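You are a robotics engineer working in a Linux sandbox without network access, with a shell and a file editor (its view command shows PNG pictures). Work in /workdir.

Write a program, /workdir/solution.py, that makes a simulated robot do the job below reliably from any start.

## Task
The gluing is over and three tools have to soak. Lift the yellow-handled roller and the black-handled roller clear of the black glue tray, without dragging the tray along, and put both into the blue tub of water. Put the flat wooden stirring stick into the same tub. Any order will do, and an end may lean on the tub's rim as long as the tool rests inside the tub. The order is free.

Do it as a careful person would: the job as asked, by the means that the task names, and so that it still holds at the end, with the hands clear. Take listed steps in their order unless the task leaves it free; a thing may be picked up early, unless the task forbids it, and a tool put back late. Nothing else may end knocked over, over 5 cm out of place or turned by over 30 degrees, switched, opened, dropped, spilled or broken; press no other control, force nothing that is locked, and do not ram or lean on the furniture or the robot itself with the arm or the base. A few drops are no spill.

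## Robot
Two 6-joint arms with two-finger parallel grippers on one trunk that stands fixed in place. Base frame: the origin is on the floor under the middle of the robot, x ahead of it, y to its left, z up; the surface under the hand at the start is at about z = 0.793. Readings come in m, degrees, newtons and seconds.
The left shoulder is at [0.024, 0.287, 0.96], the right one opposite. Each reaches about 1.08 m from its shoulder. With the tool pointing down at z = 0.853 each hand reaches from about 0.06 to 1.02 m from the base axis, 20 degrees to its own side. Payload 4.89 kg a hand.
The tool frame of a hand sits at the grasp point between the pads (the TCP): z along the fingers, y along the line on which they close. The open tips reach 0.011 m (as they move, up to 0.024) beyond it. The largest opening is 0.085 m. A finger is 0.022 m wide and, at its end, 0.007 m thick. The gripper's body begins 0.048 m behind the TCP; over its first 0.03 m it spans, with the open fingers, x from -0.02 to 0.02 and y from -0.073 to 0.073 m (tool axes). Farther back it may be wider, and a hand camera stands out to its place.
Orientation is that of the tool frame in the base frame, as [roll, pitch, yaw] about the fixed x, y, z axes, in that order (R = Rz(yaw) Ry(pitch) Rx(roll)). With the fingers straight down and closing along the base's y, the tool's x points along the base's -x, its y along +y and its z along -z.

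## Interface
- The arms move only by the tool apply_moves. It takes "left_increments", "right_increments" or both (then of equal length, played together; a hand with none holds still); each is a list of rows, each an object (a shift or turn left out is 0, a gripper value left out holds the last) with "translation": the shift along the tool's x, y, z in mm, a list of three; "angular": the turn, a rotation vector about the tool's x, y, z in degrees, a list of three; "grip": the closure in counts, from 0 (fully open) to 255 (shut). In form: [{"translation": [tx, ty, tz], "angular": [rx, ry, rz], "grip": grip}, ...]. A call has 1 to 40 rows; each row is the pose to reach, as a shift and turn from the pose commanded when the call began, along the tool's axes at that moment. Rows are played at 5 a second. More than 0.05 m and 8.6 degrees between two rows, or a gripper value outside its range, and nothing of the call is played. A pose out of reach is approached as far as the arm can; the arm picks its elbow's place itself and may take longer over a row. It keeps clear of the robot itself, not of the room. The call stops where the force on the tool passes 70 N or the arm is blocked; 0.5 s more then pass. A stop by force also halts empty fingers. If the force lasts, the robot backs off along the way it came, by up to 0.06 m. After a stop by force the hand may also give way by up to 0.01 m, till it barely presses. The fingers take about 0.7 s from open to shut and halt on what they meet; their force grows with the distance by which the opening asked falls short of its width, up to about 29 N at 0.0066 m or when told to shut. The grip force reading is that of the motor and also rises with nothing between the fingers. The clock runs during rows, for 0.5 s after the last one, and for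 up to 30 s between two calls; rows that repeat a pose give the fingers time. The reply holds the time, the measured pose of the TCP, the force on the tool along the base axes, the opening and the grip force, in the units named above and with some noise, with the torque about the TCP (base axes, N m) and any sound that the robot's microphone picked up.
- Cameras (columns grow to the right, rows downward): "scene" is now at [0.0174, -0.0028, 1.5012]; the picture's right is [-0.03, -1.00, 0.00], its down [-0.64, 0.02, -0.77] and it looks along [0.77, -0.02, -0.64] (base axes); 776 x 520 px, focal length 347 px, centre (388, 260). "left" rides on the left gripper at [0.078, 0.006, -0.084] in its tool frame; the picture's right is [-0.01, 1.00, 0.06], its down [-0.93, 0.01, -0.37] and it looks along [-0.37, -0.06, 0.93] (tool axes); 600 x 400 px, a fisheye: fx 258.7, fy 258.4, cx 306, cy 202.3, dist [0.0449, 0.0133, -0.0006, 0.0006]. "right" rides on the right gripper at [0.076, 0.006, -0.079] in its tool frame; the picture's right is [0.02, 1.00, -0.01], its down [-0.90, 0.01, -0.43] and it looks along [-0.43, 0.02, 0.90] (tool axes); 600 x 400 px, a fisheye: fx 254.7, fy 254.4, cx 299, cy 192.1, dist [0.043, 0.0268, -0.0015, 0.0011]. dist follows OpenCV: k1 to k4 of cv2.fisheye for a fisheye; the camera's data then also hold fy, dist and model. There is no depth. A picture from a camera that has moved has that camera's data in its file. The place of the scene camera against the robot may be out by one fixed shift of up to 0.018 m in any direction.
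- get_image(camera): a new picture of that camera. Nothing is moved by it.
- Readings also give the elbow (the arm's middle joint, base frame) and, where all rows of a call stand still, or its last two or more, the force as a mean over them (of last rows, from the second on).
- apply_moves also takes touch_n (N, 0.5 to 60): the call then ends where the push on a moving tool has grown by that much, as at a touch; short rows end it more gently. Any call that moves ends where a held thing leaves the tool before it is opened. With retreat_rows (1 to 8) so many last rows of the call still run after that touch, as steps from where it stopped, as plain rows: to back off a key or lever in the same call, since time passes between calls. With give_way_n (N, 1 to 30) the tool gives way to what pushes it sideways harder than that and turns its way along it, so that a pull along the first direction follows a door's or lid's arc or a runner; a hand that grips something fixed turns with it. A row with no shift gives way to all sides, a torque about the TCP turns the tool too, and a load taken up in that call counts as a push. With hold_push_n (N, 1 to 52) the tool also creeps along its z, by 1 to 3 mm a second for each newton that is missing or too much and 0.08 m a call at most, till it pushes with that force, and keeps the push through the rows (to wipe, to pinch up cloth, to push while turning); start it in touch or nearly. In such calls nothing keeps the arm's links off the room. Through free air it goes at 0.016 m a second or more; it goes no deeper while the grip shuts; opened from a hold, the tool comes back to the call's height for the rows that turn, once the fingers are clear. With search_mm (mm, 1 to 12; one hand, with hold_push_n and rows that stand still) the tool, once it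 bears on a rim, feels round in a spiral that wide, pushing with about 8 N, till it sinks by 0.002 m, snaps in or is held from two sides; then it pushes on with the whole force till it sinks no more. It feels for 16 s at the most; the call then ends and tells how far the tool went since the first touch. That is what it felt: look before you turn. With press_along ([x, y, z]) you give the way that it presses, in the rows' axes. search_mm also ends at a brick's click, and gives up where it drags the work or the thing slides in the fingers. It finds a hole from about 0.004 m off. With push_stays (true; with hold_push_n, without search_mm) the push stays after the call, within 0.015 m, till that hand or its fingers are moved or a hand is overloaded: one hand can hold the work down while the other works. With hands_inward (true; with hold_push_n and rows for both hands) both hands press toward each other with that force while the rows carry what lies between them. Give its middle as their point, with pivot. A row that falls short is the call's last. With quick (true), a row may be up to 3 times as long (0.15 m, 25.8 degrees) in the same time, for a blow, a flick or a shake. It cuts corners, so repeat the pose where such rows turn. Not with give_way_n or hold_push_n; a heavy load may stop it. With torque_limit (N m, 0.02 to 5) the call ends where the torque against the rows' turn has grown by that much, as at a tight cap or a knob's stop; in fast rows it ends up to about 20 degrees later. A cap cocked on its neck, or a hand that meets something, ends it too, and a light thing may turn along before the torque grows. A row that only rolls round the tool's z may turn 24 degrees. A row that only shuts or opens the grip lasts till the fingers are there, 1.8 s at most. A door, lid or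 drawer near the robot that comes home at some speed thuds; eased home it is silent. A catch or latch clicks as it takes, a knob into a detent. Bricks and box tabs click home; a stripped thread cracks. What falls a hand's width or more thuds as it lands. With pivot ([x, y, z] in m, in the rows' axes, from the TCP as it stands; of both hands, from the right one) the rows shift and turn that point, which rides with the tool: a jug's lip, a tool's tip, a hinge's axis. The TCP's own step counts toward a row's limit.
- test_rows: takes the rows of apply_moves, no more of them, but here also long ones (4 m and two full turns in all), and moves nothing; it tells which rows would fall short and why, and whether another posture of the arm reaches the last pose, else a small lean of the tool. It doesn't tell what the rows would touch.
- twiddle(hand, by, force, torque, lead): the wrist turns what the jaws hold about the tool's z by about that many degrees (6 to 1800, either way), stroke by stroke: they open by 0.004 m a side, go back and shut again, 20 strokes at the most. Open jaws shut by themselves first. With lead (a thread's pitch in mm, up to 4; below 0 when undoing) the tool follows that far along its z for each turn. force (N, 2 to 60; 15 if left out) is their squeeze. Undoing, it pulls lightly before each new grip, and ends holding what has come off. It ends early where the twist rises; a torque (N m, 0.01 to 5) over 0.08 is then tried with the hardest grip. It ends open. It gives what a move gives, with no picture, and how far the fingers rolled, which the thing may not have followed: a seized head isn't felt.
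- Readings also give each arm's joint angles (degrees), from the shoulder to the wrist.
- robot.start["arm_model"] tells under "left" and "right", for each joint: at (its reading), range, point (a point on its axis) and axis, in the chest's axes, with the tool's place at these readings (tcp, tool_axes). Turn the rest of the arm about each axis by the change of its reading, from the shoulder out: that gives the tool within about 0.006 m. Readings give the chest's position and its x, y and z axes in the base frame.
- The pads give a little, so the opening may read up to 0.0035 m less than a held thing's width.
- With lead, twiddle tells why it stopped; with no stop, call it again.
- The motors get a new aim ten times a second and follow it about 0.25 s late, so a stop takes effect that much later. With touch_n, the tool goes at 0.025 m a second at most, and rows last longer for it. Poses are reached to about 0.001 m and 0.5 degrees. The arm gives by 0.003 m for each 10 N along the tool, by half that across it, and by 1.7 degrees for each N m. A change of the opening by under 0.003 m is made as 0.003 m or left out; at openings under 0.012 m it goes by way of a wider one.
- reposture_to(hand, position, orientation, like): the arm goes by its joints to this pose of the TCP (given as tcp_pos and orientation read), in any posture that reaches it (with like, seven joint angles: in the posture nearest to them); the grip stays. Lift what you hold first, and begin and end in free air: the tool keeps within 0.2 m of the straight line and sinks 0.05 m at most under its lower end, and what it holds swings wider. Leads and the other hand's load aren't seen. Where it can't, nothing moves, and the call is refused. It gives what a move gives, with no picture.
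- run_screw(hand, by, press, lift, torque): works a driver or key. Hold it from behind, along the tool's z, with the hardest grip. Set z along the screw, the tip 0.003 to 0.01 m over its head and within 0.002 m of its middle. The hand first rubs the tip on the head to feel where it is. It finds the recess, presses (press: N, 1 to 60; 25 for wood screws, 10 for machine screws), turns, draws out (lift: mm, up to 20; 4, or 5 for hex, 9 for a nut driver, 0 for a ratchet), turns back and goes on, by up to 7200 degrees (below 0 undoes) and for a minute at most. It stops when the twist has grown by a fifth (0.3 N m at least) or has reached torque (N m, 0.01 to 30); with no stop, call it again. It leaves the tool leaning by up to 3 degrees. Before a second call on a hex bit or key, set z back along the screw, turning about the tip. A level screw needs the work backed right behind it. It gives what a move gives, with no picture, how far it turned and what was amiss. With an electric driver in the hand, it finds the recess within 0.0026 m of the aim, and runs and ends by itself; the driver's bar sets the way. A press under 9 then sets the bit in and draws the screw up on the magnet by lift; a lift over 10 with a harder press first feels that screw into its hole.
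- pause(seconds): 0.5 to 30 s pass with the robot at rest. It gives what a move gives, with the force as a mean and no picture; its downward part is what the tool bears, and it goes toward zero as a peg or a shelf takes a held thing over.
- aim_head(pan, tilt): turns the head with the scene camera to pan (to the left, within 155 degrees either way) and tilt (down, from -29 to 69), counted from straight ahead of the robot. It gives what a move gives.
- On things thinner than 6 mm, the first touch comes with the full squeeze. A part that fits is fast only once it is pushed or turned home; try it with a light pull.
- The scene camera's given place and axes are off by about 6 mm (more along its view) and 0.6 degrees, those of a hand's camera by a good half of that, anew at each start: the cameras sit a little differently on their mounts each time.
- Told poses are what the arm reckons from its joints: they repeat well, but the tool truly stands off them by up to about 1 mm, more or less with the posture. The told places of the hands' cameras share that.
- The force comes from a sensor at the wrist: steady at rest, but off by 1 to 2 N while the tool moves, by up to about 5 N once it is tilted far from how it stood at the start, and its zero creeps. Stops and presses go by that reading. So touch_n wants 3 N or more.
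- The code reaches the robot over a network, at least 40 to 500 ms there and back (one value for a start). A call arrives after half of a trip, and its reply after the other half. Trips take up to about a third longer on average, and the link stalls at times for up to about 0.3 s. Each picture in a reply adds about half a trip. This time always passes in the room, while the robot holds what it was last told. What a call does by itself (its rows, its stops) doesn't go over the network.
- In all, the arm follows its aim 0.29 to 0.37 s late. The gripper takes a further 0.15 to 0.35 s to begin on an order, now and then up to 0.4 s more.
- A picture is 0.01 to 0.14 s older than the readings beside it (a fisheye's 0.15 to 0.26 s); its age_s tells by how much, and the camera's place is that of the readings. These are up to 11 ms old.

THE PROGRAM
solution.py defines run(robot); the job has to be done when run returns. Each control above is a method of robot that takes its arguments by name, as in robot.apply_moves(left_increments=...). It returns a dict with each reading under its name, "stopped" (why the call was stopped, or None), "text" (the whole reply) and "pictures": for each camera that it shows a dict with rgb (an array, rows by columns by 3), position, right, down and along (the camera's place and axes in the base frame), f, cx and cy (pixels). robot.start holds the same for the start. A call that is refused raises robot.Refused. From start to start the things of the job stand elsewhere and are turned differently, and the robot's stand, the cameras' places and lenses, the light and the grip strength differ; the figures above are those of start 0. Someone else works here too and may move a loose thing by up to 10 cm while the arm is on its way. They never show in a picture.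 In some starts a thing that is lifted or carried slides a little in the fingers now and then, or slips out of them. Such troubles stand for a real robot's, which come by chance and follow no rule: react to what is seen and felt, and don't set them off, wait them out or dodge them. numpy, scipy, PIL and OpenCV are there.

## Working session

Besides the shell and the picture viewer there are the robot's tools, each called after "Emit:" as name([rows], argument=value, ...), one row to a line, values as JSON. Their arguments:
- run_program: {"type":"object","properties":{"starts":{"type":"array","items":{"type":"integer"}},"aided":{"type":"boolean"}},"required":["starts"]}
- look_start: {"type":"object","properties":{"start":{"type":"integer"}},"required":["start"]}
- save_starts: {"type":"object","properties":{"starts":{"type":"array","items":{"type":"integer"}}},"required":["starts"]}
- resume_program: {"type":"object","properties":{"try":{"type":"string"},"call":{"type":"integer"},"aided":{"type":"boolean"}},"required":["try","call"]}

Start 0 reads:
time_s: 0.0
left_tcp_pos: [0.539, 0.1537, 1.1347]
left_orientation: [-180.0, 0.0, -180.0]
left_contact_force: [0.0, 0.0, 0.0]
left_torque: [0.0, 0.0, 0.0]
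left_grip_width: 0.0853
left_finger_force: 0.1
left_joint angles: [14.9, 5.3, 0.0, 85.6, 90.9, 90.0, 14.9]
left_elbow: [0.0961, 0.4031, 1.3829]
right_tcp_pos: [0.5207, -0.2056, 1.1577]
right_orientation: [179.9, -0.1, 179.9]
right_contact_force: [0.0, 0.0, 0.0]
right_torque: [0.0, 0.0, 0.0]
right_grip_width: 0.0853
right_finger_force: 0.1
right_joint angles: [9.6, -0.2, 0.0, 88.0, 87.8, 89.9, 9.7]
right_elbow: [0.0571, -0.413, 1.385]
chest position: [0.0001, 0.0, 0.96]
chest axes: [[1.0, 0.0, 0.0], [0.0, 1.0, 0.0], [0.0, 0.0, 1.0]]
head pan, tilt: [-1.6, 39.9]
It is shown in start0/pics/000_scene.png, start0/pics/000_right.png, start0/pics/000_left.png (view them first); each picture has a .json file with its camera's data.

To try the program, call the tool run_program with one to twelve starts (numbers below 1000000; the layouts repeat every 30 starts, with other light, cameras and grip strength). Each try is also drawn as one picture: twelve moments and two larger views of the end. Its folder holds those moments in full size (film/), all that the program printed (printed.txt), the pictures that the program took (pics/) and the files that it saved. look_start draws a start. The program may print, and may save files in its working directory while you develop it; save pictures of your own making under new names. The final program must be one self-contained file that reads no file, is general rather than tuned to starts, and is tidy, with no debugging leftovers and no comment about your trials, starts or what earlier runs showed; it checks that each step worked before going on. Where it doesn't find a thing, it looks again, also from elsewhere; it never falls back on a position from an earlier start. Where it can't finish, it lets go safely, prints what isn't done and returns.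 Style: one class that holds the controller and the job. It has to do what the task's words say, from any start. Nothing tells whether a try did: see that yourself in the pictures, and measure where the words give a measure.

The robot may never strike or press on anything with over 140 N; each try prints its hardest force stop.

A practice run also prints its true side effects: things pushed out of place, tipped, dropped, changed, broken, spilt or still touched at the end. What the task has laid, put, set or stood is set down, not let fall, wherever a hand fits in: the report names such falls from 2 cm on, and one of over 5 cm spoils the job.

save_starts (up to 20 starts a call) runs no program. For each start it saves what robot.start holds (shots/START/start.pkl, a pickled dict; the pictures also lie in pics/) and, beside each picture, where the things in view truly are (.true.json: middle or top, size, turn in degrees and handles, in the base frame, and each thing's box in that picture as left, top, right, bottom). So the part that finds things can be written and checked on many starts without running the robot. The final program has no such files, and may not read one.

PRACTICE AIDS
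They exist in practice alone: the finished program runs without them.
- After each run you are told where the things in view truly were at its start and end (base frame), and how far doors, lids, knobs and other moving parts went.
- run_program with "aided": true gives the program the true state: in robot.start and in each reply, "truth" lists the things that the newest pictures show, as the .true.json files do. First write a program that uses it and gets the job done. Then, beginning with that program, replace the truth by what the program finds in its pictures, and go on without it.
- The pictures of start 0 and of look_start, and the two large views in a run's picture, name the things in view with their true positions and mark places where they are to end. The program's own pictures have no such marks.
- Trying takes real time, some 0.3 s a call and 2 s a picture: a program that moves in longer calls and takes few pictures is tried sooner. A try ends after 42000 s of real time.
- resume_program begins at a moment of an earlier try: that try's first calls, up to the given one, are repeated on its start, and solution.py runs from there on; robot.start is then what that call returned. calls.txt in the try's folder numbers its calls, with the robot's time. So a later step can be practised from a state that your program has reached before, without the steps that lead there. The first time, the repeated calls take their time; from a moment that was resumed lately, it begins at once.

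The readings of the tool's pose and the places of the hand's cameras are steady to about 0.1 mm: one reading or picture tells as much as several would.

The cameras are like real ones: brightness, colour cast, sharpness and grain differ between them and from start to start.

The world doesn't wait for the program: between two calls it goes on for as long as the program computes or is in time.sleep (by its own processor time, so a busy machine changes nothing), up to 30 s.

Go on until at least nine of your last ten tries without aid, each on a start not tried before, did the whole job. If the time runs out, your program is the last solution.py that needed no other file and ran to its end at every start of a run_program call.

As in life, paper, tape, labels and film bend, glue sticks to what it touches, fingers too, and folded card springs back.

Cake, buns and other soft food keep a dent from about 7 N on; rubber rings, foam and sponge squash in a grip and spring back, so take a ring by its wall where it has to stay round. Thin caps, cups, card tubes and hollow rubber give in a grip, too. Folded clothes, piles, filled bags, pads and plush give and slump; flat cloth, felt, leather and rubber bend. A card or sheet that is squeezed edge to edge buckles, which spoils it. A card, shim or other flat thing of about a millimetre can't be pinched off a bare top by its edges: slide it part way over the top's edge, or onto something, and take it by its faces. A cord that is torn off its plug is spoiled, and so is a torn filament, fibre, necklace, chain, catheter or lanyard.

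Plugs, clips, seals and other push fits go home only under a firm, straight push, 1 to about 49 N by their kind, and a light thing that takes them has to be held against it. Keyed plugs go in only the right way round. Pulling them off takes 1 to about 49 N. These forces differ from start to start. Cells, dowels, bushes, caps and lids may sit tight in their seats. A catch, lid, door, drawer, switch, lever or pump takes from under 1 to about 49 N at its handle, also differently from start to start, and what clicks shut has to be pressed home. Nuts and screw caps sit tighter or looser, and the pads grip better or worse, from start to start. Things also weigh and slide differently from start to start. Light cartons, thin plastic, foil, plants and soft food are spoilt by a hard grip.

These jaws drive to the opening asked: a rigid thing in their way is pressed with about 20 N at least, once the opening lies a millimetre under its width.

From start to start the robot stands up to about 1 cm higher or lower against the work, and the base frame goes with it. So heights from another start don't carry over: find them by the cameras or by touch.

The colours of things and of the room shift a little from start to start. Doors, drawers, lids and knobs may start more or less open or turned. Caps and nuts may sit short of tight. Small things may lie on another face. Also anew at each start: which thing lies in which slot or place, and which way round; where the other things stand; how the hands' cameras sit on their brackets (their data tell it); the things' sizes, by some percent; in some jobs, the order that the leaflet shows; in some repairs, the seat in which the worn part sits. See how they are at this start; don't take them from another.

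```bash
cd /workdir && ls -laR . | head -50 && cat start0/pics/*.json && nproc && free -g && python3 -c "import cv2, numpy, scipy; print(cv2.__version__, numpy.__version__, scipy.__version__)"; python3 --version; pip list 2>/dev/null
```

```text
.:
total 16
drwxr-xr-x  4 agent agent 4096 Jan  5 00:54 .
drwxr-xr-x 22 root  root  4096 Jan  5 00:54 ..
drwxr-xr-x  2 agent agent 4096 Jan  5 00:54 pics
drwxr-xr-x  3 agent agent 4096 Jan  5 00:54 start0

./pics:
total 8
drwxr-xr-x 2 agent agent 4096 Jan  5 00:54 .
drwxr-xr-x 4 agent agent 4096 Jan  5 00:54 ..

./start0:
total 12
drwxr-xr-x 3 agent agent 4096 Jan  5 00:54 .
drwxr-xr-x 4 agent agent 4096 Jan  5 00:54 ..
drwxr-xr-x 2 agent agent 4096 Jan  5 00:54 pics

./start0/pics:
total 1292
drwxr-xr-x 2 agent agent   4096 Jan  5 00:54 .
drwxr-xr-x 3 agent agent   4096 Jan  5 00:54 ..
-rw-r--r-- 1 agent agent    275 Jan  1  1970 000_left.json
-rw-r--r-- 1 agent agent 329244 Jan  1  1970 000_left.png
-rw-r--r-- 1 agent agent    272 Jan  1  1970 000_right.json
-rw-r--r-- 1 agent agent 315550 Jan  1  1970 000_right.png
-rw-r--r-- 1 agent agent    199 Jan  1  1970 000_scene.json
-rw-r--r-- 1 agent agent 649964 Jan  1  1970 000_scene.png
{"position": [0.4595, 0.1602, 1.2191], "right": [0.0095, 0.9979, -0.0642], "down": [0.9299, 0.0148, 0.3675], "along": [0.3678, -0.0632, -0.9278], "f": 258.7, "cx": 306.0, "cy": 202.3, "fy": 258.4, "dist": [0.0449, 0.0133, -0.0006, 0.0006], "model": "fisheye", "age_s": 0.195}{"position": [0.4453, -0.1997, 1.2364], "right": [-0.0166, 0.9998, 0.0136], "down": [0.906, 0.0093, 0.4232], "along": [0.423, 0.0194, -0.9059], "f": 254.7, "cx": 299.0, "cy": 192.1, "fy": 254.4, "dist": [0.043, 0.0268, -0.0015, 0.0011], "model": "fisheye", "age_s": 0.217}{"position": [0.0174, -0.0028, 1.5012], "right": [-0.0273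, -0.9996, 0.0], "down": [-0.6409, 0.0175, -0.7674], "along": [0.7672, -0.021, -0.6411], "f": 346.7, "cx": 388.0, "cy": 260.0, "age_s": 0.047}2
               total        used        free      shared  buff/cache   available
Mem:               3           0           3           0           0           3
Swap:              0           0           0
4.12.0 2.3.5 1.16.1
Python 3.13.15
```

View /workdir/start0/pics/000_scene.png

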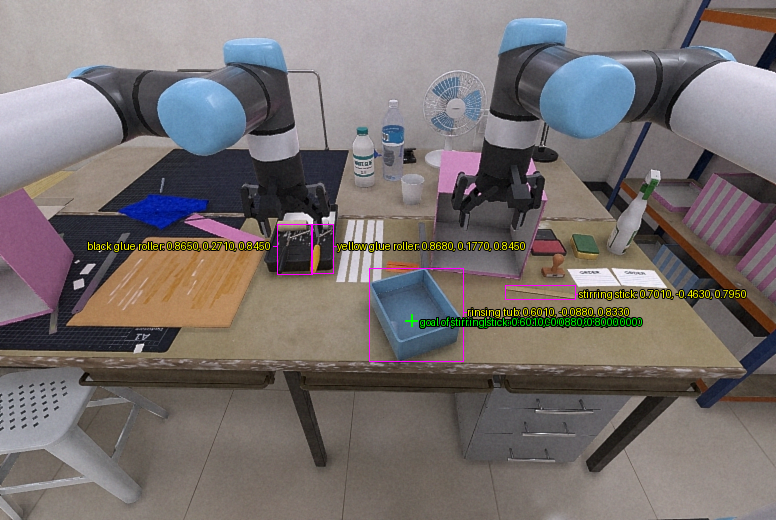

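View /workdir/start0/pics/000_right.png

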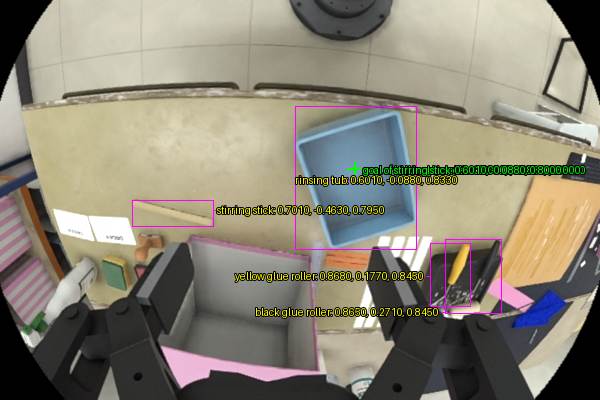

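View /workdir/start0/pics/000_left.png

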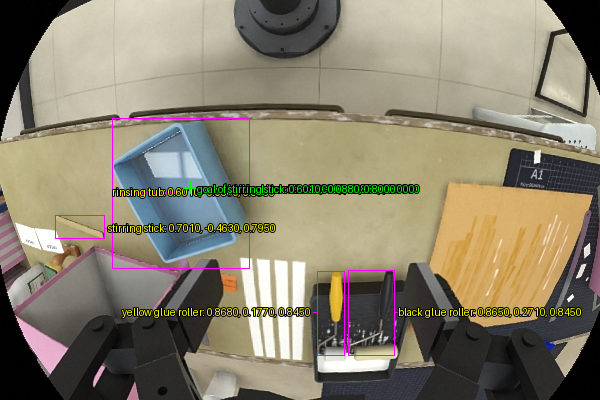

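Emit:
save_starts(starts=[0,1,2,3,4,5,6,7,8,9,10,11,12,13,14,15,16,17,18,19])

```text
shots/0: start.pkl, pics/000_scene.true.json, pics/000_right.true.json, pics/000_left.true.json
shots/1: start.pkl, pics/000_scene.true.json, pics/000_right.true.json, pics/000_left.true.json
shots/2: start.pkl, pics/000_scene.true.json, pics/000_right.true.json, pics/000_left.true.json
shots/3: start.pkl, pics/000_scene.true.json, pics/000_right.true.json, pics/000_left.true.json
shots/4: start.pkl, pics/000_scene.true.json, pics/000_right.true.json, pics/000_left.true.json
shots/5: start.pkl, pics/000_scene.true.json, pics/000_right.true.json, pics/000_left.true.json
shots/6: start.pkl, pics/000_scene.true.json, pics/000_right.true.json, pics/000_left.true.json
shots/7: start.pkl, pics/000_scene.true.json, pics/000_right.true.json, pics/000_left.true.json
shots/8: start.pkl, pics/000_scene.true.json, pics/000_right.true.json, pics/000_left.true.json
shots/9: start.pkl, pics/000_scene.true.json, pics/000_right.true.json, pics/000_left.true.json
shots/10: start.pkl, pics/000_scene.true.json, pics/000_right.true.json, pics/000_left.true.json
shots/11: start.pkl, pics/000_scene.true.json, pics/000_right.true.json, pics/000_left.true.json
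shots/12: start.pkl, pics/000_scene.true.json, pics/000_right.true.json, pics/000_left.true.json
shots/13: start.pkl, pics/000_scene.true.json, pics/000_right.true.json, pics/000_left.true.json
shots/14: start.pkl, pics/000_scene.true.json, pics/000_right.true.json, pics/000_left.true.json
shots/15: start.pkl, pics/000_scene.true.json, pics/000_right.true.json, pics/000_left.true.json
shots/16: start.pkl, pics/000_scene.true.json, pics/000_right.true.json, pics/000_left.true.json
shots/17: start.pkl, pics/000_scene.true.json, pics/000_right.true.json, pics/000_left.true.json
shots/18: start.pkl, pics/000_scene.true.json, pics/000_right.true.json, pics/000_left.true.json
shots/19: start.pkl, pics/000_scene.true.json, pics/000_right.true.json, pics/000_left.true.json
```

```bash
cd /workdir && ls shots/0 shots/0/pics && cat shots/0/pics/000_scene.true.json && echo && python3 -c "
import pickle
d=pickle.load(open('shots/0/start.pkl','rb'))
for k,v in d.items():
    if k=='pictures':
        for c,p in v.items(): print(c,{a:(b if a!='rgb' else b.shape) for a,b in p.items()})
    else: print(k,':',v)
"
python3 -c "
import json
for s in range(20):
    t=json.load(open(f'/workdir/shots/{s}/pics/000_scene.true.json'))
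    print(s)
    for o in (t if isinstance(t,list) else t.get('things',t)): print('   ',o)
"
```

```text
shots/0:
pics
start.pkl

shots/0/pics:
000_left.json
000_left.png
000_left.true.json
000_right.json
000_right.png
000_right.true.json
000_scene.json
000_scene.png
000_scene.true.json
{"time_s": 0.0, "things": [{"name": "yellow glue roller", "centre": [0.868, 0.177, 0.845], "size": [0.062, 0.247, 0.018], "yaw": -88.0, "tilt": 2, "foot_top_z": [0.832, 0.859], "box": [311, 224, 333, 273]}, {"name": "rinsing tub", "centre": [0.601, -0.088, 0.833], "size": [0.2, 0.16, 0.08], "yaw": -160.0, "tilt": 0, "foot_top_z": [0.793, 0.873], "box": [369, 268, 463, 361]}, {"name": "black glue roller", "centre": [0.865, 0.271, 0.845], "size": [0.112, 0.247, 0.018], "yaw": -88.0, "tilt": 2, "foot_top_z": [0.832, 0.859], "box": [277, 224, 312, 274]}, {"name": "stirring stick", "centre": [0.701, -0.463, 0.795], "size": [0.19, 0.018, 0.004], "yaw": -103.0, "tilt": 0, "foot_top_z": [0.793, 0.797], "box": [505, 285, 575, 299]}]}
stopped : None
text : time_s: 0.0
left_tcp_pos: [0.539, 0.1537, 1.1347]
left_orientation: [-180.0, 0.0, -180.0]
left_contact_force: [0.0, 0.0, 0.0]
left_torque: [0.0, 0.0, 0.0]
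left_grip_width: 0.0853
left_finger_force: 0.1
left_joint angles: [14.9, 5.3, 0.0, 85.6, 90.9, 90.0, 14.9]
left_elbow: [0.0961, 0.4031, 1.3829]
right_tcp_pos: [0.5207, -0.2056, 1.1577]
right_orientation: [179.9, -0.1, 179.9]
right_contact_force: [0.0, 0.0, 0.0]
right_torque: [0.0, 0.0, 0.0]
right_grip_width: 0.0853
right_finger_force: 0.1
right_joint angles: [9.6, -0.2, 0.0, 88.0, 87.8, 89.9, 9.7]
right_elbow: [0.0571, -0.413, 1.385]
chest position: [0.0001, 0.0, 0.96]
chest axes: [[1.0, 0.0, 0.0], [0.0, 1.0, 0.0], [0.0, 0.0, 1.0]]
head pan, tilt: [-1.6, 39.9]
time_s : 0.0
left_tcp_pos : [0.539, 0.1537, 1.1347]
left_orientation : [-180.0, 0.0, -180.0]
left_contact_force : [0.0, 0.0, 0.0]
left_torque : [0.0, 0.0, 0.0]
left_grip_width : 0.0853
left_finger_force : 0.1
left_joint angles : [14.9, 5.3, 0.0, 85.6, 90.9, 90.0, 14.9]
left_elbow : [0.0961, 0.4031, 1.3829]
right_tcp_pos : [0.5207, -0.2056, 1.1577]
right_orientation : [179.9, -0.1, 179.9]
right_contact_force : [0.0, 0.0, 0.0]
right_torque : [0.0, 0.0, 0.0]
right_grip_width : 0.0853
right_finger_force : 0.1
right_joint angles : [9.6, -0.2, 0.0, 88.0, 87.8, 89.9, 9.7]
right_elbow : [0.0571, -0.413, 1.385]
chest position : [0.0001, 0.0, 0.96]
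chest axes : [[1.0, 0.0, 0.0], [0.0, 1.0, 0.0], [0.0, 0.0, 1.0]]
head pan, tilt : [-1.6, 39.9]
scene {'position': array([ 0.0174, -0.0028,  1.5012]), 'right': array([-0.0273, -0.9996,  0.    ]), 'down': array([-0.6409,  0.0175, -0.7674]), 'along': array([ 0.7672, -0.021 , -0.6411]), 'f': 346.7, 'cx': 388.0, 'cy': 260.0, 'age_s': 0.047, 'rgb': (520, 776, 3)}
right {'position': array([ 0.4453, -0.1997,  1.2364]), 'right': array([-0.0166,  0.9998,  0.0136]), 'down': array([0.906 , 0.0093, 0.4232]), 'along': array([ 0.423 ,  0.0194, -0.9059]), 'f': 254.7, 'cx': 299.0, 'cy': 192.1, 'fy': 254.4, 'dist': array([ 0.043 ,  0.0268, -0.0015,  0.0011]), 'model': 'fisheye', 'age_s': 0.217, 'rgb': (400, 600, 3)}
left {'position': array([0.4595, 0.1602, 1.2191]), 'right': array([ 0.0095,  0.9979, -0.0642]), 'down': array([0.9299, 0.0148, 0.3675]), 'along': array([ 0.3678, -0.0632, -0.9278]), 'f': 258.7, 'cx': 306.0, 'cy': 202.3, 'fy': 258.4, 'dist': array([ 0.0449,  0.0133, -0.0006,  0.0006]), 'model': 'fisheye', 'age_s': 0.195, 'rgb': (400, 600, 3)}
arm_model : {'left': {'at': [14.91, 5.32, 0.0, 85.61, 90.92, 90.01, 14.89], 'range': [[-170.0, 170.0], [-95.0, 112.0], [0.0, 0.0], [2.0, 164.0], [-66.0, 273.0], [-170.0, 170.0], [-175.0, 175.0]], 'point': [[0.06, 0.42, 0.0], [0.0245, 0.2866, 0.0], [0.0245, 0.2866, 0.0], [0.0963, 0.4031, 0.4232], [0.475, 0.3023, 0.4168], [0.4424, 0.1795, 0.4168], [0.539, 0.1538, 0.3168]], 'axis': [[0.0, 0.0, -1.0], [0.2573, 0.9663, 0.0], [0.0, 0.0, 0.0], [0.2573, 0.9663, 0.0], [-0.2573, -0.9663, 0.0], [0.9663, -0.2573, -0.0002], [0.0002, -0.0003, 1.0]], 'slides': [False, False, False, False, False, False, False], 'tcp': [0.539, 0.1539, 0.1747], 'tool_axes': [[-1.0, 0.0003, 0.0002], [0.0003, 1.0, 0.0003], [-0.0002, 0.0003, -1.0]]}, 'right': {'at': [9.61, -0.2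, 0.0, 88.04, 87.79, 89.91, 9.72], 'range': [[-170.0, 170.0], [-95.0, 112.0], [0.0, 0.0], [2.0, 164.0], [-66.0, 273.0], [-170.0, 170.0], [-175.0, 175.0]], 'point': [[0.06, -0.42, 0.0], [0.037, -0.2839, 0.0], [0.037, -0.2839, 0.0], [0.0574, -0.4133, 0.425], [0.4436, -0.3479, 0.4398], [0.4224, -0.2227, 0.4398], [0.5209, -0.2059, 0.3397]], 'axis': [[0.0, 0.0, 1.0], [-0.167, 0.986, 0.0], [0.0, 0.0, 0.0], [-0.167, 0.986, 0.0], [0.167, -0.986, 0.0], [-0.986, -0.167, 0.0009], [-0.0011, 0.0014, -1.0]], 'slides': [False, False, False, False, False, False, False], 'tcp': [0.5207, -0.2057, 0.1977], 'tool_axes': [[-1.0, 0.0018, 0.0011], [0.0018, 1.0, 0.0014], [-0.0011, 0.0014, -1.0]]}}
0
    {'name': 'yellow glue roller', 'centre': [0.868, 0.177, 0.845], 'size': [0.062, 0.247, 0.018], 'yaw': -88.0, 'tilt': 2, 'foot_top_z': [0.832, 0.859], 'box': [311, 224, 333, 273]}
    {'name': 'rinsing tub', 'centre': [0.601, -0.088, 0.833], 'size': [0.2, 0.16, 0.08], 'yaw': -160.0, 'tilt': 0, 'foot_top_z': [0.793, 0.873], 'box': [369, 268, 463, 361]}
    {'name': 'black glue roller', 'centre': [0.865, 0.271, 0.845], 'size': [0.112, 0.247, 0.018], 'yaw': -88.0, 'tilt': 2, 'foot_top_z': [0.832, 0.859], 'box': [277, 224, 312, 274]}
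    {'name': 'stirring stick', 'centre': [0.701, -0.463, 0.795], 'size': [0.19, 0.018, 0.004], 'yaw': -103.0, 'tilt': 0, 'foot_top_z': [0.793, 0.797], 'box': [505, 285, 575, 299]}
1
    {'name': 'yellow glue roller', 'centre': [0.819, 0.263, 0.855], 'size': [0.062, 0.247, 0.018], 'yaw': -84.0, 'tilt': 2, 'foot_top_z': [0.842, 0.869], 'box': [267, 192, 288, 245]}
    {'name': 'rinsing tub', 'centre': [0.557, 0.142, 0.843], 'size': [0.2, 0.16, 0.08], 'yaw': 86.0, 'tilt': 0, 'foot_top_z': [0.803, 0.883], 'box': [259, 249, 354, 319]}
    {'name': 'black glue roller', 'centre': [0.81, 0.357, 0.855], 'size': [0.112, 0.247, 0.018], 'yaw': -85.0, 'tilt': 2, 'foot_top_z': [0.842, 0.869], 'box': [232, 194, 266, 250]}
    {'name': 'stirring stick', 'centre': [0.632, -0.327, 0.805], 'size': [0.19, 0.018, 0.004], 'yaw': 117.0, 'tilt': 0, 'foot_top_z': [0.803, 0.807], 'box': [456, 246, 508, 275]}
2
    {'name': 'yellow glue roller', 'centre': [0.81, 0.241, 0.842], 'size': [0.062, 0.247, 0.018], 'yaw': -87.0, 'tilt': 2, 'foot_top_z': [0.829, 0.856], 'box': [301, 162, 327, 218]}
    {'name': 'rinsing tub', 'centre': [0.579, -0.023, 0.83], 'size': [0.2, 0.16, 0.08], 'yaw': -120.0, 'tilt': 0, 'foot_top_z': [0.79, 0.87], 'box': [355, 206, 464, 301]}
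    {'name': 'black glue roller', 'centre': [0.805, 0.335, 0.842], 'size': [0.112, 0.247, 0.018], 'yaw': -87.0, 'tilt': 2, 'foot_top_z': [0.829, 0.856], 'box': [265, 163, 304, 220]}
    {'name': 'stirring stick', 'centre': [0.596, -0.419, 0.792], 'size': [0.19, 0.018, 0.004], 'yaw': 68.0, 'tilt': 0, 'foot_top_z': [0.79, 0.794], 'box': [528, 244, 609, 270]}
3
    {'name': 'yellow glue roller', 'centre': [0.799, 0.196, 0.85], 'size': [0.062, 0.247, 0.018], 'yaw': -90.0, 'tilt': 2, 'foot_top_z': [0.837, 0.863], 'box': [272, 171, 293, 224]}
    {'name': 'rinsing tub', 'centre': [0.532, 0.105, 0.837], 'size': [0.2, 0.16, 0.08], 'yaw': 55.0, 'tilt': 0, 'foot_top_z': [0.797, 0.877], 'box': [258, 219, 361, 306]}
    {'name': 'black glue roller', 'centre': [0.8, 0.29, 0.85], 'size': [0.112, 0.247, 0.018], 'yaw': -90.0, 'tilt': 2, 'foot_top_z': [0.837, 0.863], 'box': [238, 173, 271, 228]}
    {'name': 'stirring stick', 'centre': [0.588, -0.261, 0.799], 'size': [0.19, 0.018, 0.004], 'yaw': -96.0, 'tilt': 0, 'foot_top_z': [0.797, 0.801], 'box': [409, 236, 473, 243]}
4
    {'name': 'yellow glue roller', 'centre': [0.826, 0.209, 0.853], 'size': [0.062, 0.247, 0.018], 'yaw': -86.0, 'tilt': 2, 'foot_top_z': [0.84, 0.866], 'box': [235, 159, 249, 212]}
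    {'name': 'rinsing tub', 'centre': [0.546, -0.203, 0.84], 'size': [0.2, 0.16, 0.08], 'yaw': -66.0, 'tilt': 0, 'foot_top_z': [0.8, 0.88], 'box': [349, 183, 443, 268]}
    {'name': 'black glue roller', 'centre': [0.819, 0.303, 0.853], 'size': [0.112, 0.247, 0.018], 'yaw': -86.0, 'tilt': 2, 'foot_top_z': [0.84, 0.866], 'box': [200, 163, 227, 220]}
    {'name': 'stirring stick', 'centre': [0.494, -0.444, 0.802], 'size': [0.19, 0.018, 0.004], 'yaw': 93.0, 'tilt': 0, 'foot_top_z': [0.8, 0.804], 'box': [449, 220, 507, 240]}
5
    {'name': 'yellow glue roller', 'centre': [0.791, 0.22, 0.843], 'size': [0.062, 0.247, 0.018], 'yaw': 87.0, 'tilt': 3, 'foot_top_z': [0.829, 0.858], 'box': [347, 201, 381, 250]}
    {'name': 'rinsing tub', 'centre': [0.494, 0.077, 0.832], 'size': [0.2, 0.16, 0.08], 'yaw': -98.0, 'tilt': 0, 'foot_top_z': [0.792, 0.872], 'box': [345, 264, 441, 349]}
    {'name': 'black glue roller', 'centre': [0.801, 0.32, 0.844], 'size': [0.112, 0.247, 0.018], 'yaw': -103.0, 'tilt': 2, 'foot_top_z': [0.83, 0.858], 'box': [313, 203, 368, 241]}
    {'name': 'stirring stick', 'centre': [0.448, -0.287, 0.794], 'size': [0.19, 0.018, 0.004], 'yaw': 116.0, 'tilt': 0, 'foot_top_z': [0.792, 0.796], 'box': [503, 339, 573, 364]}
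    {'name': 'roller nap', 'centre': [0.67, 0.216, 0.838], 'moves': 'turns', 'axis': [0.06, 1.0, 0.02], 'pivot': [0.67, 0.216, 0.838], 'now': -1.5, 'shut_open': [0.0, 360.0], 'box': [350, 244, 368, 258]}
6
    {'name': 'yellow glue roller', 'centre': [0.817, 0.117, 0.852], 'size': [0.062, 0.247, 0.018], 'yaw': -96.0, 'tilt': 2, 'foot_top_z': [0.839, 0.866], 'box': [341, 205, 372, 256]}
    {'name': 'rinsing tub', 'centre': [0.512, 0.06, 0.84], 'size': [0.2, 0.16, 0.08], 'yaw': -122.0, 'tilt': 0, 'foot_top_z': [0.8, 0.88], 'box': [312, 264, 424, 365]}
    {'name': 'black glue roller', 'centre': [0.827, 0.211, 0.852], 'size': [0.112, 0.247, 0.018], 'yaw': -96.0, 'tilt': 2, 'foot_top_z': [0.839, 0.866], 'box': [307, 203, 351, 253]}
    {'name': 'stirring stick', 'centre': [0.499, -0.39, 0.802], 'size': [0.19, 0.018, 0.004], 'yaw': 144.0, 'tilt': 0, 'foot_top_z': [0.8, 0.804], 'box': [540, 302, 572, 357]}
    {'name': 'plain gift box', 'centre': [0.799, -0.373, 0.936], 'size': [0.272, 0.268, 0.272], 'yaw': -94.0, 'tilt': 0, 'foot_top_z': [0.8, 1.072], 'box': [469, 139, 624, 281]}
    {'name': 'cardboard glue board', 'centre': [0.763, 0.543, 0.804], 'size': [0.455, 0.384, 0.003], 'yaw': -96.0, 'tilt': 0, 'foot_top_z': [0.803, 0.805], 'box': [98, 208, 306, 307]}
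    {'name': 'orange squeegee', 'centre': [0.73, -0.117, 0.803], 'size': [0.1, 0.048, 0.006], 'yaw': -92.0, 'tilt': 0, 'foot_top_z': [0.8, 0.806], 'box': [418, 254, 453, 267]}
    {'name': 'paper scrap', 'centre': [0.505, 0.553, 0.803], 'corners': [[0.519, 0.547, 0.803], [0.517, 0.564, 0.803], [0.491, 0.56, 0.803], [0.493, 0.543, 0.803]], 'top_z': 0.803, 'own_corners': [[0.517, 0.564, 0.803], [0.491, 0.56, 0.803], [0.493, 0.543, 0.803], [0.519, 0.547, 0.803]], 'lies_open': 1.0, 'box': [165, 316, 175, 325]}
    {'name': 'steel spacing ruler', 'centre': [0.847, -0.203, 0.8], 'size': [0.333, 0.026, 0.001], 'yaw': -6.0, 'tilt': 0, 'foot_top_z': [0.8, 0.801], 'box': [455, 205, 465, 274]}
    {'name': 'rubber stamp', 'centre': [0.685, -0.572, 0.839], 'size': [0.062, 0.032, 0.078], 'yaw': -96.0, 'tilt': 0, 'foot_top_z': [0.8, 0.878], 'handles': [[0.685, -0.572, 0.86]], 'box': [588, 252, 617, 278]}
    {'name': 'glue tray', 'centre': [0.921, 0.17, 0.823], 'size': [0.2, 0.32, 0.046], 'yaw': -96.0, 'tilt': 0, 'foot_top_z': [0.8, 0.846], 'box': [298, 181, 381, 254]}
    {'name': 'roller nap', 'centre': [0.947, 0.209, 0.848], 'moves': 'turns', 'axis': [-0.11, -0.99, 0.0], 'pivot': [0.947, 0.209, 0.848], 'now': -1.6, 'shut_open': [0.0, 360.0], 'box': [316, 197, 348, 209]}
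    {'name': 'tool drawer', 'centre': [0.645, 0.473, 0.702], 'handles': [[0.456, 0.492, 0.712]], 'moves': 'slides', 'axis': [-0.99, 0.1, 0.0], 'now': 0.0, 'shut_open': [0.0, 0.3], 'box': [114, 334, 300, 370]}
    {'name': 'roller nap', 'centre': [0.938, 0.115, 0.848], 'moves': 'turns', 'axis': [-0.11, -0.99, 0.0], 'pivot': [0.938, 0.115, 0.848], 'now': -1.5, 'shut_open': [0.0, 360.0], 'box': [351, 199, 368, 211]}
7
    {'name': 'yellow glue roller', 'centre': [0.798, 0.246, 0.86], 'size': [0.062, 0.247, 0.018], 'yaw': -96.0, 'tilt': 2, 'foot_top_z': [0.846, 0.873], 'box': [241, 133, 286, 200]}
    {'name': 'rinsing tub', 'centre': [0.524, 0.011, 0.847], 'size': [0.2, 0.16, 0.08], 'yaw': -89.0, 'tilt': 0, 'foot_top_z': [0.807, 0.887], 'box': [309, 206, 421, 298]}
    {'name': 'black glue roller', 'centre': [0.793, 0.328, 0.86], 'size': [0.112, 0.247, 0.018], 'yaw': -88.0, 'tilt': 2, 'foot_top_z': [0.847, 0.873], 'box': [211, 134, 257, 204]}
    {'name': 'stirring stick', 'centre': [0.629, -0.339, 0.809], 'size': [0.19, 0.018, 0.004], 'yaw': -83.0, 'tilt': 0, 'foot_top_z': [0.807, 0.811], 'box': [478, 211, 558, 229]}
    {'name': 'plain gift box', 'centre': [0.869, -0.261, 0.943], 'size': [0.272, 0.268, 0.272], 'yaw': -94.0, 'tilt': 0, 'foot_top_z': [0.807, 1.079], 'box': [413, 21, 568, 190]}
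8
    {'name': 'yellow glue roller', 'centre': [0.85, 0.276, 0.848], 'size': [0.062, 0.247, 0.018], 'yaw': -90.0, 'tilt': 2, 'foot_top_z': [0.835, 0.862], 'box': [255, 225, 284, 275]}
    {'name': 'rinsing tub', 'centre': [0.576, 0.216, 0.836], 'size': [0.2, 0.16, 0.08], 'yaw': -179.0, 'tilt': 0, 'foot_top_z': [0.796, 0.876], 'box': [228, 276, 312, 362]}
    {'name': 'black glue roller', 'centre': [0.85, 0.37, 0.848], 'size': [0.112, 0.247, 0.018], 'yaw': -90.0, 'tilt': 2, 'foot_top_z': [0.835, 0.862], 'box': [221, 226, 263, 277]}
    {'name': 'stirring stick', 'centre': [0.564, -0.351, 0.798], 'size': [0.19, 0.018, 0.004], 'yaw': 157.0, 'tilt': 0, 'foot_top_z': [0.796, 0.8], 'box': [484, 289, 496, 342]}
    {'name': 'paper scrap', 'centre': [0.496, 0.67, 0.799], 'corners': [[0.511, 0.665, 0.799], [0.507, 0.681, 0.799], [0.482, 0.676, 0.799], [0.486, 0.659, 0.799]], 'top_z': 0.799, 'own_corners': [[0.507, 0.681, 0.799], [0.482, 0.676, 0.799], [0.486, 0.659, 0.799], [0.511, 0.665, 0.799]], 'lies_open': 1.0, 'box': [71, 362, 83, 373]}
    {'name': 'cardboard glue board', 'centre': [0.754, 0.686, 0.8], 'size': [0.447, 0.361, 0.003], 'yaw': -90.0, 'tilt': 0, 'foot_top_z': [0.799, 0.801], 'box': [0, 246, 218, 347]}
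    {'name': 'orange squeegee', 'centre': [0.769, 0.027, 0.799], 'size': [0.1, 0.048, 0.006], 'yaw': -105.0, 'tilt': 0, 'foot_top_z': [0.796, 0.802], 'box': [333, 265, 368, 279]}
    {'name': 'tool drawer', 'centre': [0.643, 0.604, 0.698], 'handles': [[0.454, 0.604, 0.708]], 'moves': 'slides', 'axis': [-1.0, 0.0, 0.0], 'now': 0.0, 'shut_open': [0.0, 0.3], 'box': [14, 375, 229, 412]}
    {'name': 'plain gift box', 'centre': [0.89, -0.235, 0.932], 'size': [0.272, 0.268, 0.272], 'yaw': -90.0, 'tilt': 0, 'foot_top_z': [0.796, 1.068], 'box': [383, 149, 494, 272]}
    {'name': 'glue tray', 'centre': [0.948, 0.339, 0.819], 'size': [0.2, 0.32, 0.046], 'yaw': -90.0, 'tilt': 0, 'foot_top_z': [0.796, 0.842], 'box': [211, 204, 293, 275]}
9
    {'name': 'yellow glue roller', 'centre': [0.805, 0.289, 0.851], 'size': [0.062, 0.247, 0.018], 'yaw': -87.0, 'tilt': 2, 'foot_top_z': [0.838, 0.864], 'box': [289, 152, 322, 210]}
    {'name': 'rinsing tub', 'centre': [0.535, 0.229, 0.838], 'size': [0.2, 0.16, 0.08], 'yaw': 23.0, 'tilt': 0, 'foot_top_z': [0.798, 0.878], 'box': [260, 210, 354, 314]}
    {'name': 'black glue roller', 'centre': [0.8, 0.382, 0.851], 'size': [0.112, 0.247, 0.018], 'yaw': -87.0, 'tilt': 2, 'foot_top_z': [0.838, 0.864], 'box': [251, 152, 298, 209]}
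    {'name': 'stirring stick', 'centre': [0.675, -0.173, 0.8], 'size': [0.19, 0.018, 0.004], 'yaw': 135.0, 'tilt': 0, 'foot_top_z': [0.798, 0.802], 'box': [453, 219, 506, 258]}
10
    {'name': 'yellow glue roller', 'centre': [0.811, 0.327, 0.855], 'size': [0.062, 0.247, 0.018], 'yaw': -87.0, 'tilt': 2, 'foot_top_z': [0.842, 0.868], 'box': [339, 191, 371, 235]}
    {'name': 'rinsing tub', 'centre': [0.561, 0.12, 0.842], 'size': [0.2, 0.16, 0.08], 'yaw': 39.0, 'tilt': 0, 'foot_top_z': [0.802, 0.882], 'box': [358, 237, 448, 326]}
    {'name': 'black glue roller', 'centre': [0.806, 0.42, 0.855], 'size': [0.112, 0.247, 0.018], 'yaw': -87.0, 'tilt': 2, 'foot_top_z': [0.842, 0.868], 'box': [309, 189, 352, 231]}
    {'name': 'stirring stick', 'centre': [0.573, -0.274, 0.804], 'size': [0.19, 0.018, 0.004], 'yaw': 89.0, 'tilt': 0, 'foot_top_z': [0.802, 0.806], 'box': [511, 302, 589, 322]}
    {'name': 'paper scrap', 'centre': [0.424, 0.672, 0.806], 'corners': [[0.439, 0.668, 0.806], [0.433, 0.684, 0.805], [0.409, 0.675, 0.805], [0.415, 0.659, 0.805]], 'top_z': 0.806, 'own_corners': [[0.433, 0.684, 0.805], [0.409, 0.675, 0.805], [0.415, 0.659, 0.805], [0.439, 0.668, 0.806]], 'lies_open': 1.0, 'box': [191, 286, 200, 294]}
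    {'name': 'cardboard glue board', 'centre': [0.678, 0.717, 0.807], 'size': [0.44, 0.376, 0.003], 'yaw': -83.0, 'tilt': 0, 'foot_top_z': [0.805, 0.808], 'box': [134, 194, 311, 278]}
    {'name': 'tool drawer', 'centre': [0.578, 0.623, 0.704], 'handles': [[0.389, 0.601, 0.714]], 'moves': 'slides', 'axis': [-0.99, -0.12, 0.0], 'now': 0.0, 'shut_open': [0.0, 0.3], 'box': [147, 303, 312, 334]}
    {'name': 'glue tray', 'centre': [0.905, 0.395, 0.825], 'size': [0.2, 0.32, 0.046], 'yaw': -87.0, 'tilt': 0, 'foot_top_z': [0.802, 0.848], 'box': [302, 168, 381, 234]}
11
    {'name': 'yellow glue roller', 'centre': [0.846, 0.215, 0.856], 'size': [0.062, 0.247, 0.018], 'yaw': -83.0, 'tilt': 2, 'foot_top_z': [0.843, 0.869], 'box': [336, 174, 354, 219]}
    {'name': 'rinsing tub', 'centre': [0.576, 0.155, 0.843], 'size': [0.2, 0.16, 0.08], 'yaw': 56.0, 'tilt': 0, 'foot_top_z': [0.803, 0.883], 'box': [300, 218, 396, 303]}
    {'name': 'black glue roller', 'centre': [0.835, 0.308, 0.856], 'size': [0.112, 0.247, 0.018], 'yaw': -83.0, 'tilt': 2, 'foot_top_z': [0.843, 0.869], 'box': [305, 174, 334, 221]}
    {'name': 'stirring stick', 'centre': [0.599, -0.146, 0.805], 'size': [0.19, 0.018, 0.004], 'yaw': 32.0, 'tilt': 0, 'foot_top_z': [0.803, 0.807], 'box': [436, 245, 479, 292]}
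    {'name': 'paper scrap', 'centre': [0.49, 0.599, 0.806], 'corners': [[0.505, 0.594, 0.806], [0.5, 0.611, 0.806], [0.476, 0.604, 0.806], [0.48, 0.588, 0.806]], 'top_z': 0.806, 'own_corners': [[0.5, 0.611, 0.806], [0.476, 0.604, 0.806], [0.48, 0.588, 0.806], [0.505, 0.594, 0.806]], 'lies_open': 1.0, 'box': [182, 278, 190, 286]}
12
    {'name': 'yellow glue roller', 'centre': [0.794, 0.191, 0.848], 'size': [0.062, 0.247, 0.018], 'yaw': -91.0, 'tilt': 2, 'foot_top_z': [0.835, 0.861], 'box': [243, 236, 266, 290]}
    {'name': 'rinsing tub', 'centre': [0.514, -0.146, 0.835], 'size': [0.2, 0.16, 0.08], 'yaw': -55.0, 'tilt': 0, 'foot_top_z': [0.795, 0.875], 'box': [330, 269, 427, 362]}
    {'name': 'black glue roller', 'centre': [0.795, 0.285, 0.848], 'size': [0.112, 0.247, 0.018], 'yaw': -91.0, 'tilt': 2, 'foot_top_z': [0.835, 0.861], 'box': [207, 239, 245, 296]}
    {'name': 'stirring stick', 'centre': [0.566, -0.425, 0.797], 'size': [0.19, 0.018, 0.004], 'yaw': -15.0, 'tilt': 0, 'foot_top_z': [0.795, 0.799], 'box': [458, 269, 474, 316]}
    {'name': 'plain gift box', 'centre': [0.842, -0.309, 0.931], 'size': [0.272, 0.268, 0.272], 'yaw': -92.0, 'tilt': 0, 'foot_top_z': [0.795, 1.067], 'box': [358, 151, 466, 271]}
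    {'name': 'orange squeegee', 'centre': [0.755, -0.058, 0.798], 'size': [0.1, 0.048, 0.006], 'yaw': -69.0, 'tilt': 0, 'foot_top_z': [0.795, 0.801], 'box': [321, 259, 354, 279]}
    {'name': 'steel spacing ruler', 'centre': [0.848, -0.136, 0.796], 'size': [0.332, 0.026, 0.001], 'yaw': -3.0, 'tilt': 0, 'foot_top_z': [0.795, 0.796], 'box': [348, 220, 367, 281]}
    {'name': 'rubber stamp', 'centre': [0.709, -0.515, 0.834], 'size': [0.062, 0.032, 0.078], 'yaw': -92.0, 'tilt': 0, 'foot_top_z': [0.795, 0.873], 'handles': [[0.709, -0.515, 0.856]], 'box': [462, 238, 482, 260]}
13
    {'name': 'yellow glue roller', 'centre': [0.729, 0.326, 0.844], 'size': [0.062, 0.247, 0.018], 'yaw': -82.0, 'tilt': 2, 'foot_top_z': [0.831, 0.857], 'box': [362, 149, 395, 200]}
    {'name': 'rinsing tub', 'centre': [0.488, 0.183, 0.831], 'size': [0.2, 0.16, 0.08], 'yaw': 121.0, 'tilt': 0, 'foot_top_z': [0.791, 0.871], 'box': [353, 206, 450, 287]}
    {'name': 'black glue roller', 'centre': [0.717, 0.419, 0.844], 'size': [0.112, 0.247, 0.018], 'yaw': -82.0, 'tilt': 2, 'foot_top_z': [0.831, 0.857], 'box': [329, 146, 374, 195]}
    {'name': 'stirring stick', 'centre': [0.53, -0.15, 0.793], 'size': [0.19, 0.018, 0.004], 'yaw': -53.0, 'tilt': 0, 'foot_top_z': [0.791, 0.795], 'box': [496, 266, 565, 290]}
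    {'name': 'cardboard glue board', 'centre': [0.598, 0.722, 0.796], 'size': [0.443, 0.372, 0.003], 'yaw': -83.0, 'tilt': 0, 'foot_top_z': [0.794, 0.797], 'box': [204, 139, 330, 239]}
    {'name': 'paper scrap', 'centre': [0.344, 0.675, 0.795], 'corners': [[0.359, 0.672, 0.795], [0.354, 0.688, 0.795], [0.329, 0.679, 0.794], [0.335, 0.663, 0.794]], 'top_z': 0.795, 'own_corners': [[0.354, 0.688, 0.795], [0.329, 0.679, 0.794], [0.335, 0.663, 0.794], [0.359, 0.672, 0.795]], 'lies_open': 1.0}
    {'name': 'glue tray', 'centre': [0.818, 0.401, 0.814], 'size': [0.2, 0.32, 0.046], 'yaw': -82.0, 'tilt': 0, 'foot_top_z': [0.791, 0.837], 'box': [320, 121, 406, 199]}
    {'name': 'tool drawer', 'centre': [0.498, 0.627, 0.693], 'handles': [[0.31, 0.604, 0.703]], 'moves': 'slides', 'axis': [-0.99, -0.12, 0.0], 'now': 0.0, 'shut_open': [0.0, 0.3], 'box': [258, 274, 323, 300]}
    {'name': 'roller nap', 'centre': [0.835, 0.446, 0.84], 'moves': 'turns', 'axis': [0.13, -0.99, 0.0], 'pivot': [0.835, 0.446, 0.84], 'now': -1.6, 'shut_open': [0.0, 360.0], 'box': [339, 137, 371, 152]}
    {'name': 'orange squeegee', 'centre': [0.714, 0.064, 0.794], 'size': [0.1, 0.048, 0.006], 'yaw': -91.0, 'tilt': 0, 'foot_top_z': [0.791, 0.798], 'box': [442, 199, 480, 218]}
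14
    {'name': 'yellow glue roller', 'centre': [0.791, 0.25, 0.853], 'size': [0.062, 0.247, 0.018], 'yaw': -85.0, 'tilt': 2, 'foot_top_z': [0.84, 0.866], 'box': [240, 225, 263, 285]}
    {'name': 'rinsing tub', 'centre': [0.553, 0.01, 0.84], 'size': [0.2, 0.16, 0.08], 'yaw': -108.0, 'tilt': 0, 'foot_top_z': [0.8, 0.88], 'box': [287, 270, 391, 353]}
    {'name': 'black glue roller', 'centre': [0.783, 0.343, 0.853], 'size': [0.112, 0.247, 0.018], 'yaw': -85.0, 'tilt': 2, 'foot_top_z': [0.84, 0.866], 'box': [201, 228, 239, 292]}
    {'name': 'stirring stick', 'centre': [0.649, -0.31, 0.802], 'size': [0.19, 0.018, 0.004], 'yaw': 107.0, 'tilt': 0, 'foot_top_z': [0.8, 0.804], 'box': [428, 265, 487, 291]}
    {'name': 'glue tray', 'centre': [0.883, 0.321, 0.823], 'size': [0.2, 0.32, 0.046], 'yaw': -85.0, 'tilt': 0, 'foot_top_z': [0.8, 0.846], 'box': [185, 201, 269, 289]}
15
    {'name': 'yellow glue roller', 'centre': [0.835, 0.249, 0.845], 'size': [0.062, 0.247, 0.018], 'yaw': -87.0, 'tilt': 2, 'foot_top_z': [0.832, 0.858], 'box': [328, 241, 352, 285]}
    {'name': 'rinsing tub', 'centre': [0.56, 0.1, 0.832], 'size': [0.2, 0.16, 0.08], 'yaw': -7.0, 'tilt': 0, 'foot_top_z': [0.792, 0.872], 'box': [330, 289, 409, 374]}
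    {'name': 'black glue roller', 'centre': [0.83, 0.343, 0.845], 'size': [0.112, 0.247, 0.018], 'yaw': -87.0, 'tilt': 2, 'foot_top_z': [0.832, 0.858], 'box': [298, 241, 334, 285]}
    {'name': 'stirring stick', 'centre': [0.599, -0.424, 0.794], 'size': [0.19, 0.018, 0.004], 'yaw': -172.0, 'tilt': 0, 'foot_top_z': [0.792, 0.796], 'box': [544, 314, 583, 370]}
    {'name': 'orange squeegee', 'centre': [0.793, 0.005, 0.795], 'size': [0.1, 0.048, 0.006], 'yaw': -82.0, 'tilt': 0, 'foot_top_z': [0.792, 0.798], 'box': [395, 279, 426, 290]}
    {'name': 'plain gift box', 'centre': [0.96, -0.236, 0.928], 'size': [0.272, 0.268, 0.272], 'yaw': -90.0, 'tilt': 0, 'foot_top_z': [0.792, 1.064], 'box': [438, 172, 547, 284]}
    {'name': 'rubber stamp', 'centre': [0.822, -0.451, 0.831], 'size': [0.062, 0.032, 0.078], 'yaw': -86.0, 'tilt': 0, 'foot_top_z': [0.792, 0.87], 'handles': [[0.822, -0.451, 0.853]], 'box': [537, 267, 559, 289]}
16
    {'name': 'yellow glue roller', 'centre': [0.862, 0.159, 0.856], 'size': [0.062, 0.247, 0.018], 'yaw': -93.0, 'tilt': 2, 'foot_top_z': [0.843, 0.869], 'box': [357, 118, 388, 168]}
    {'name': 'rinsing tub', 'centre': [0.642, -0.074, 0.843], 'size': [0.2, 0.16, 0.08], 'yaw': 177.0, 'tilt': 0, 'foot_top_z': [0.803, 0.883], 'box': [413, 162, 487, 248]}
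    {'name': 'black glue roller', 'centre': [0.867, 0.253, 0.856], 'size': [0.112, 0.247, 0.018], 'yaw': -93.0, 'tilt': 2, 'foot_top_z': [0.843, 0.869], 'box': [323, 116, 366, 164]}
    {'name': 'stirring stick', 'centre': [0.657, -0.248, 0.805], 'size': [0.19, 0.018, 0.004], 'yaw': 149.0, 'tilt': 0, 'foot_top_z': [0.803, 0.807], 'box': [495, 194, 532, 239]}
    {'name': 'paper scrap', 'centre': [0.537, 0.561, 0.807], 'corners': [[0.551, 0.555, 0.807], [0.548, 0.571, 0.807], [0.523, 0.567, 0.806], [0.526, 0.55, 0.806]], 'top_z': 0.807, 'own_corners': [[0.548, 0.571, 0.807], [0.523, 0.567, 0.806], [0.526, 0.55, 0.806], [0.551, 0.555, 0.807]], 'lies_open': 1.0, 'box': [195, 218, 204, 226]}
17
    {'name': 'yellow glue roller', 'centre': [0.826, 0.266, 0.858], 'size': [0.062, 0.247, 0.018], 'yaw': -88.0, 'tilt': 2, 'foot_top_z': [0.845, 0.871], 'box': [333, 174, 366, 226]}
    {'name': 'rinsing tub', 'centre': [0.547, 0.233, 0.845], 'size': [0.2, 0.16, 0.08], 'yaw': 63.0, 'tilt': 0, 'foot_top_z': [0.805, 0.885], 'box': [276, 226, 391, 327]}
    {'name': 'black glue roller', 'centre': [0.823, 0.36, 0.858], 'size': [0.112, 0.247, 0.018], 'yaw': -88.0, 'tilt': 2, 'foot_top_z': [0.845, 0.871], 'box': [298, 173, 344, 223]}
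    {'name': 'stirring stick', 'centre': [0.692, -0.286, 0.807], 'size': [0.19, 0.018, 0.004], 'yaw': -7.0, 'tilt': 0, 'foot_top_z': [0.805, 0.809], 'box': [549, 242, 558, 297]}
18
    {'name': 'yellow glue roller', 'centre': [0.79, 0.208, 0.847], 'size': [0.062, 0.247, 0.018], 'yaw': -91.0, 'tilt': 2, 'foot_top_z': [0.834, 0.86], 'box': [329, 134, 361, 191]}
    {'name': 'rinsing tub', 'centre': [0.502, 0.047, 0.834], 'size': [0.2, 0.16, 0.08], 'yaw': -25.0, 'tilt': 0, 'foot_top_z': [0.794, 0.874], 'box': [338, 197, 448, 306]}
    {'name': 'black glue roller', 'centre': [0.791, 0.302, 0.847], 'size': [0.112, 0.247, 0.018], 'yaw': -91.0, 'tilt': 2, 'foot_top_z': [0.834, 0.86], 'box': [292, 133, 338, 189]}
    {'name': 'stirring stick', 'centre': [0.537, -0.363, 0.796], 'size': [0.19, 0.018, 0.004], 'yaw': 154.0, 'tilt': 0, 'foot_top_z': [0.794, 0.798], 'box': [557, 232, 587, 291]}
    {'name': 'plain gift box', 'centre': [0.842, -0.288, 0.93], 'size': [0.272, 0.268, 0.272], 'yaw': -92.0, 'tilt': 0, 'foot_top_z': [0.794, 1.066], 'box': [474, 47, 637, 210]}
    {'name': 'orange squeegee', 'centre': [0.741, -0.044, 0.797], 'size': [0.1, 0.048, 0.006], 'yaw': -84.0, 'tilt': 0, 'foot_top_z': [0.794, 0.801], 'box': [417, 186, 455, 199]}
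19
    {'name': 'yellow glue roller', 'centre': [0.809, 0.293, 0.843], 'size': [0.062, 0.247, 0.018], 'yaw': -84.0, 'tilt': 2, 'foot_top_z': [0.83, 0.857], 'box': [232, 152, 258, 216]}
    {'name': 'rinsing tub', 'centre': [0.561, 0.051, 0.831], 'size': [0.2, 0.16, 0.08], 'yaw': -48.0, 'tilt': 0, 'foot_top_z': [0.791, 0.871], 'box': [276, 201, 399, 312]}
    {'name': 'black glue roller', 'centre': [0.799, 0.386, 0.843], 'size': [0.112, 0.247, 0.018], 'yaw': -84.0, 'tilt': 2, 'foot_top_z': [0.83, 0.857], 'box': [190, 154, 232, 220]}
    {'name': 'stirring stick', 'centre': [0.608, -0.412, 0.793], 'size': [0.19, 0.018, 0.004], 'yaw': 12.0, 'tilt': 0, 'foot_top_z': [0.791, 0.795], 'box': [517, 214, 564, 273]}
    {'name': 'plain gift box', 'centre': [0.885, -0.187, 0.927], 'size': [0.272, 0.268, 0.272], 'yaw': -90.0, 'tilt': 0, 'foot_top_z': [0.791, 1.063], 'box': [376, 48, 514, 206]}
    {'name': 'glue tray', 'centre': [0.9, 0.366, 0.814], 'size': [0.2, 0.32, 0.046], 'yaw': -84.0, 'tilt': 0, 'foot_top_z': [0.791, 0.837], 'box': [173, 125, 266, 219]}
    {'name': 'orange squeegee', 'centre': [0.764, 0.047, 0.794], 'size': [0.1, 0.048, 0.006], 'yaw': -82.0, 'tilt': 0, 'foot_top_z': [0.791, 0.797], 'box': [324, 196, 365, 213]}
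    {'name': 'roller nap', 'centre': [0.917, 0.41, 0.839], 'moves': 'turns', 'axis': [0.11, -0.99, 0.0], 'pivot': [0.917, 0.41, 0.839], 'now': -1.6, 'shut_open': [0.0, 360.0], 'box': [185, 149, 228, 166]}
    {'name': 'roller nap', 'centre': [0.927, 0.317, 0.839], 'moves': 'turns', 'axis': [0.11, -0.99, 0.0], 'pivot': [0.927, 0.317, 0.839], 'now': -1.5, 'shut_open': [0.0, 360.0], 'box': [232, 147, 254, 161]}
```

```bash
cd /workdir && mkdir -p dev && cat > dev/mont.py <<'E'
import sys,cv2,numpy as np
def mont(ims,cols,scale=1.0):
    ims=[cv2.resize(i,None,fx=scale,fy=scale,interpolation=cv2.INTER_AREA if scale<1 else cv2.INTER_CUBIC) for i in ims]
    h=max(i.shape[0] for i in ims);w=max(i.shape[1] for i in ims)
    rows=(len(ims)+cols-1)//cols
    M=np.zeros((rows*h,cols*w,3),np.uint8)
    for k,i in enumerate(ims):
        M[k//cols*h:k//cols*h+i.shape[0],k%cols*w:k%cols*w+i.shape[1]]=i
    return M
if __name__=='__main__':
    out=sys.argv[1];cols=int(sys.argv[2]);sc=float(sys.argv[3])
    ims=[]
    for f in sys.argv[4:]:
        i=cv2.imread(f); cv2.putText(i,f[-32:],(5,15),0,0.5,(0,0,255),1); ims.append(i)
    cv2.imwrite(out,mont(ims,cols,sc))
E
python3 dev/mont.py dev/m1.png 3 0.8 shots/{1,5,7,8,11,13}/pics/000_scene.png; python3 dev/mont.py dev/m2.png 3 1 shots/{1,5,7,8,11,13}/pics/000_left.png
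```

```text
(no output)
```

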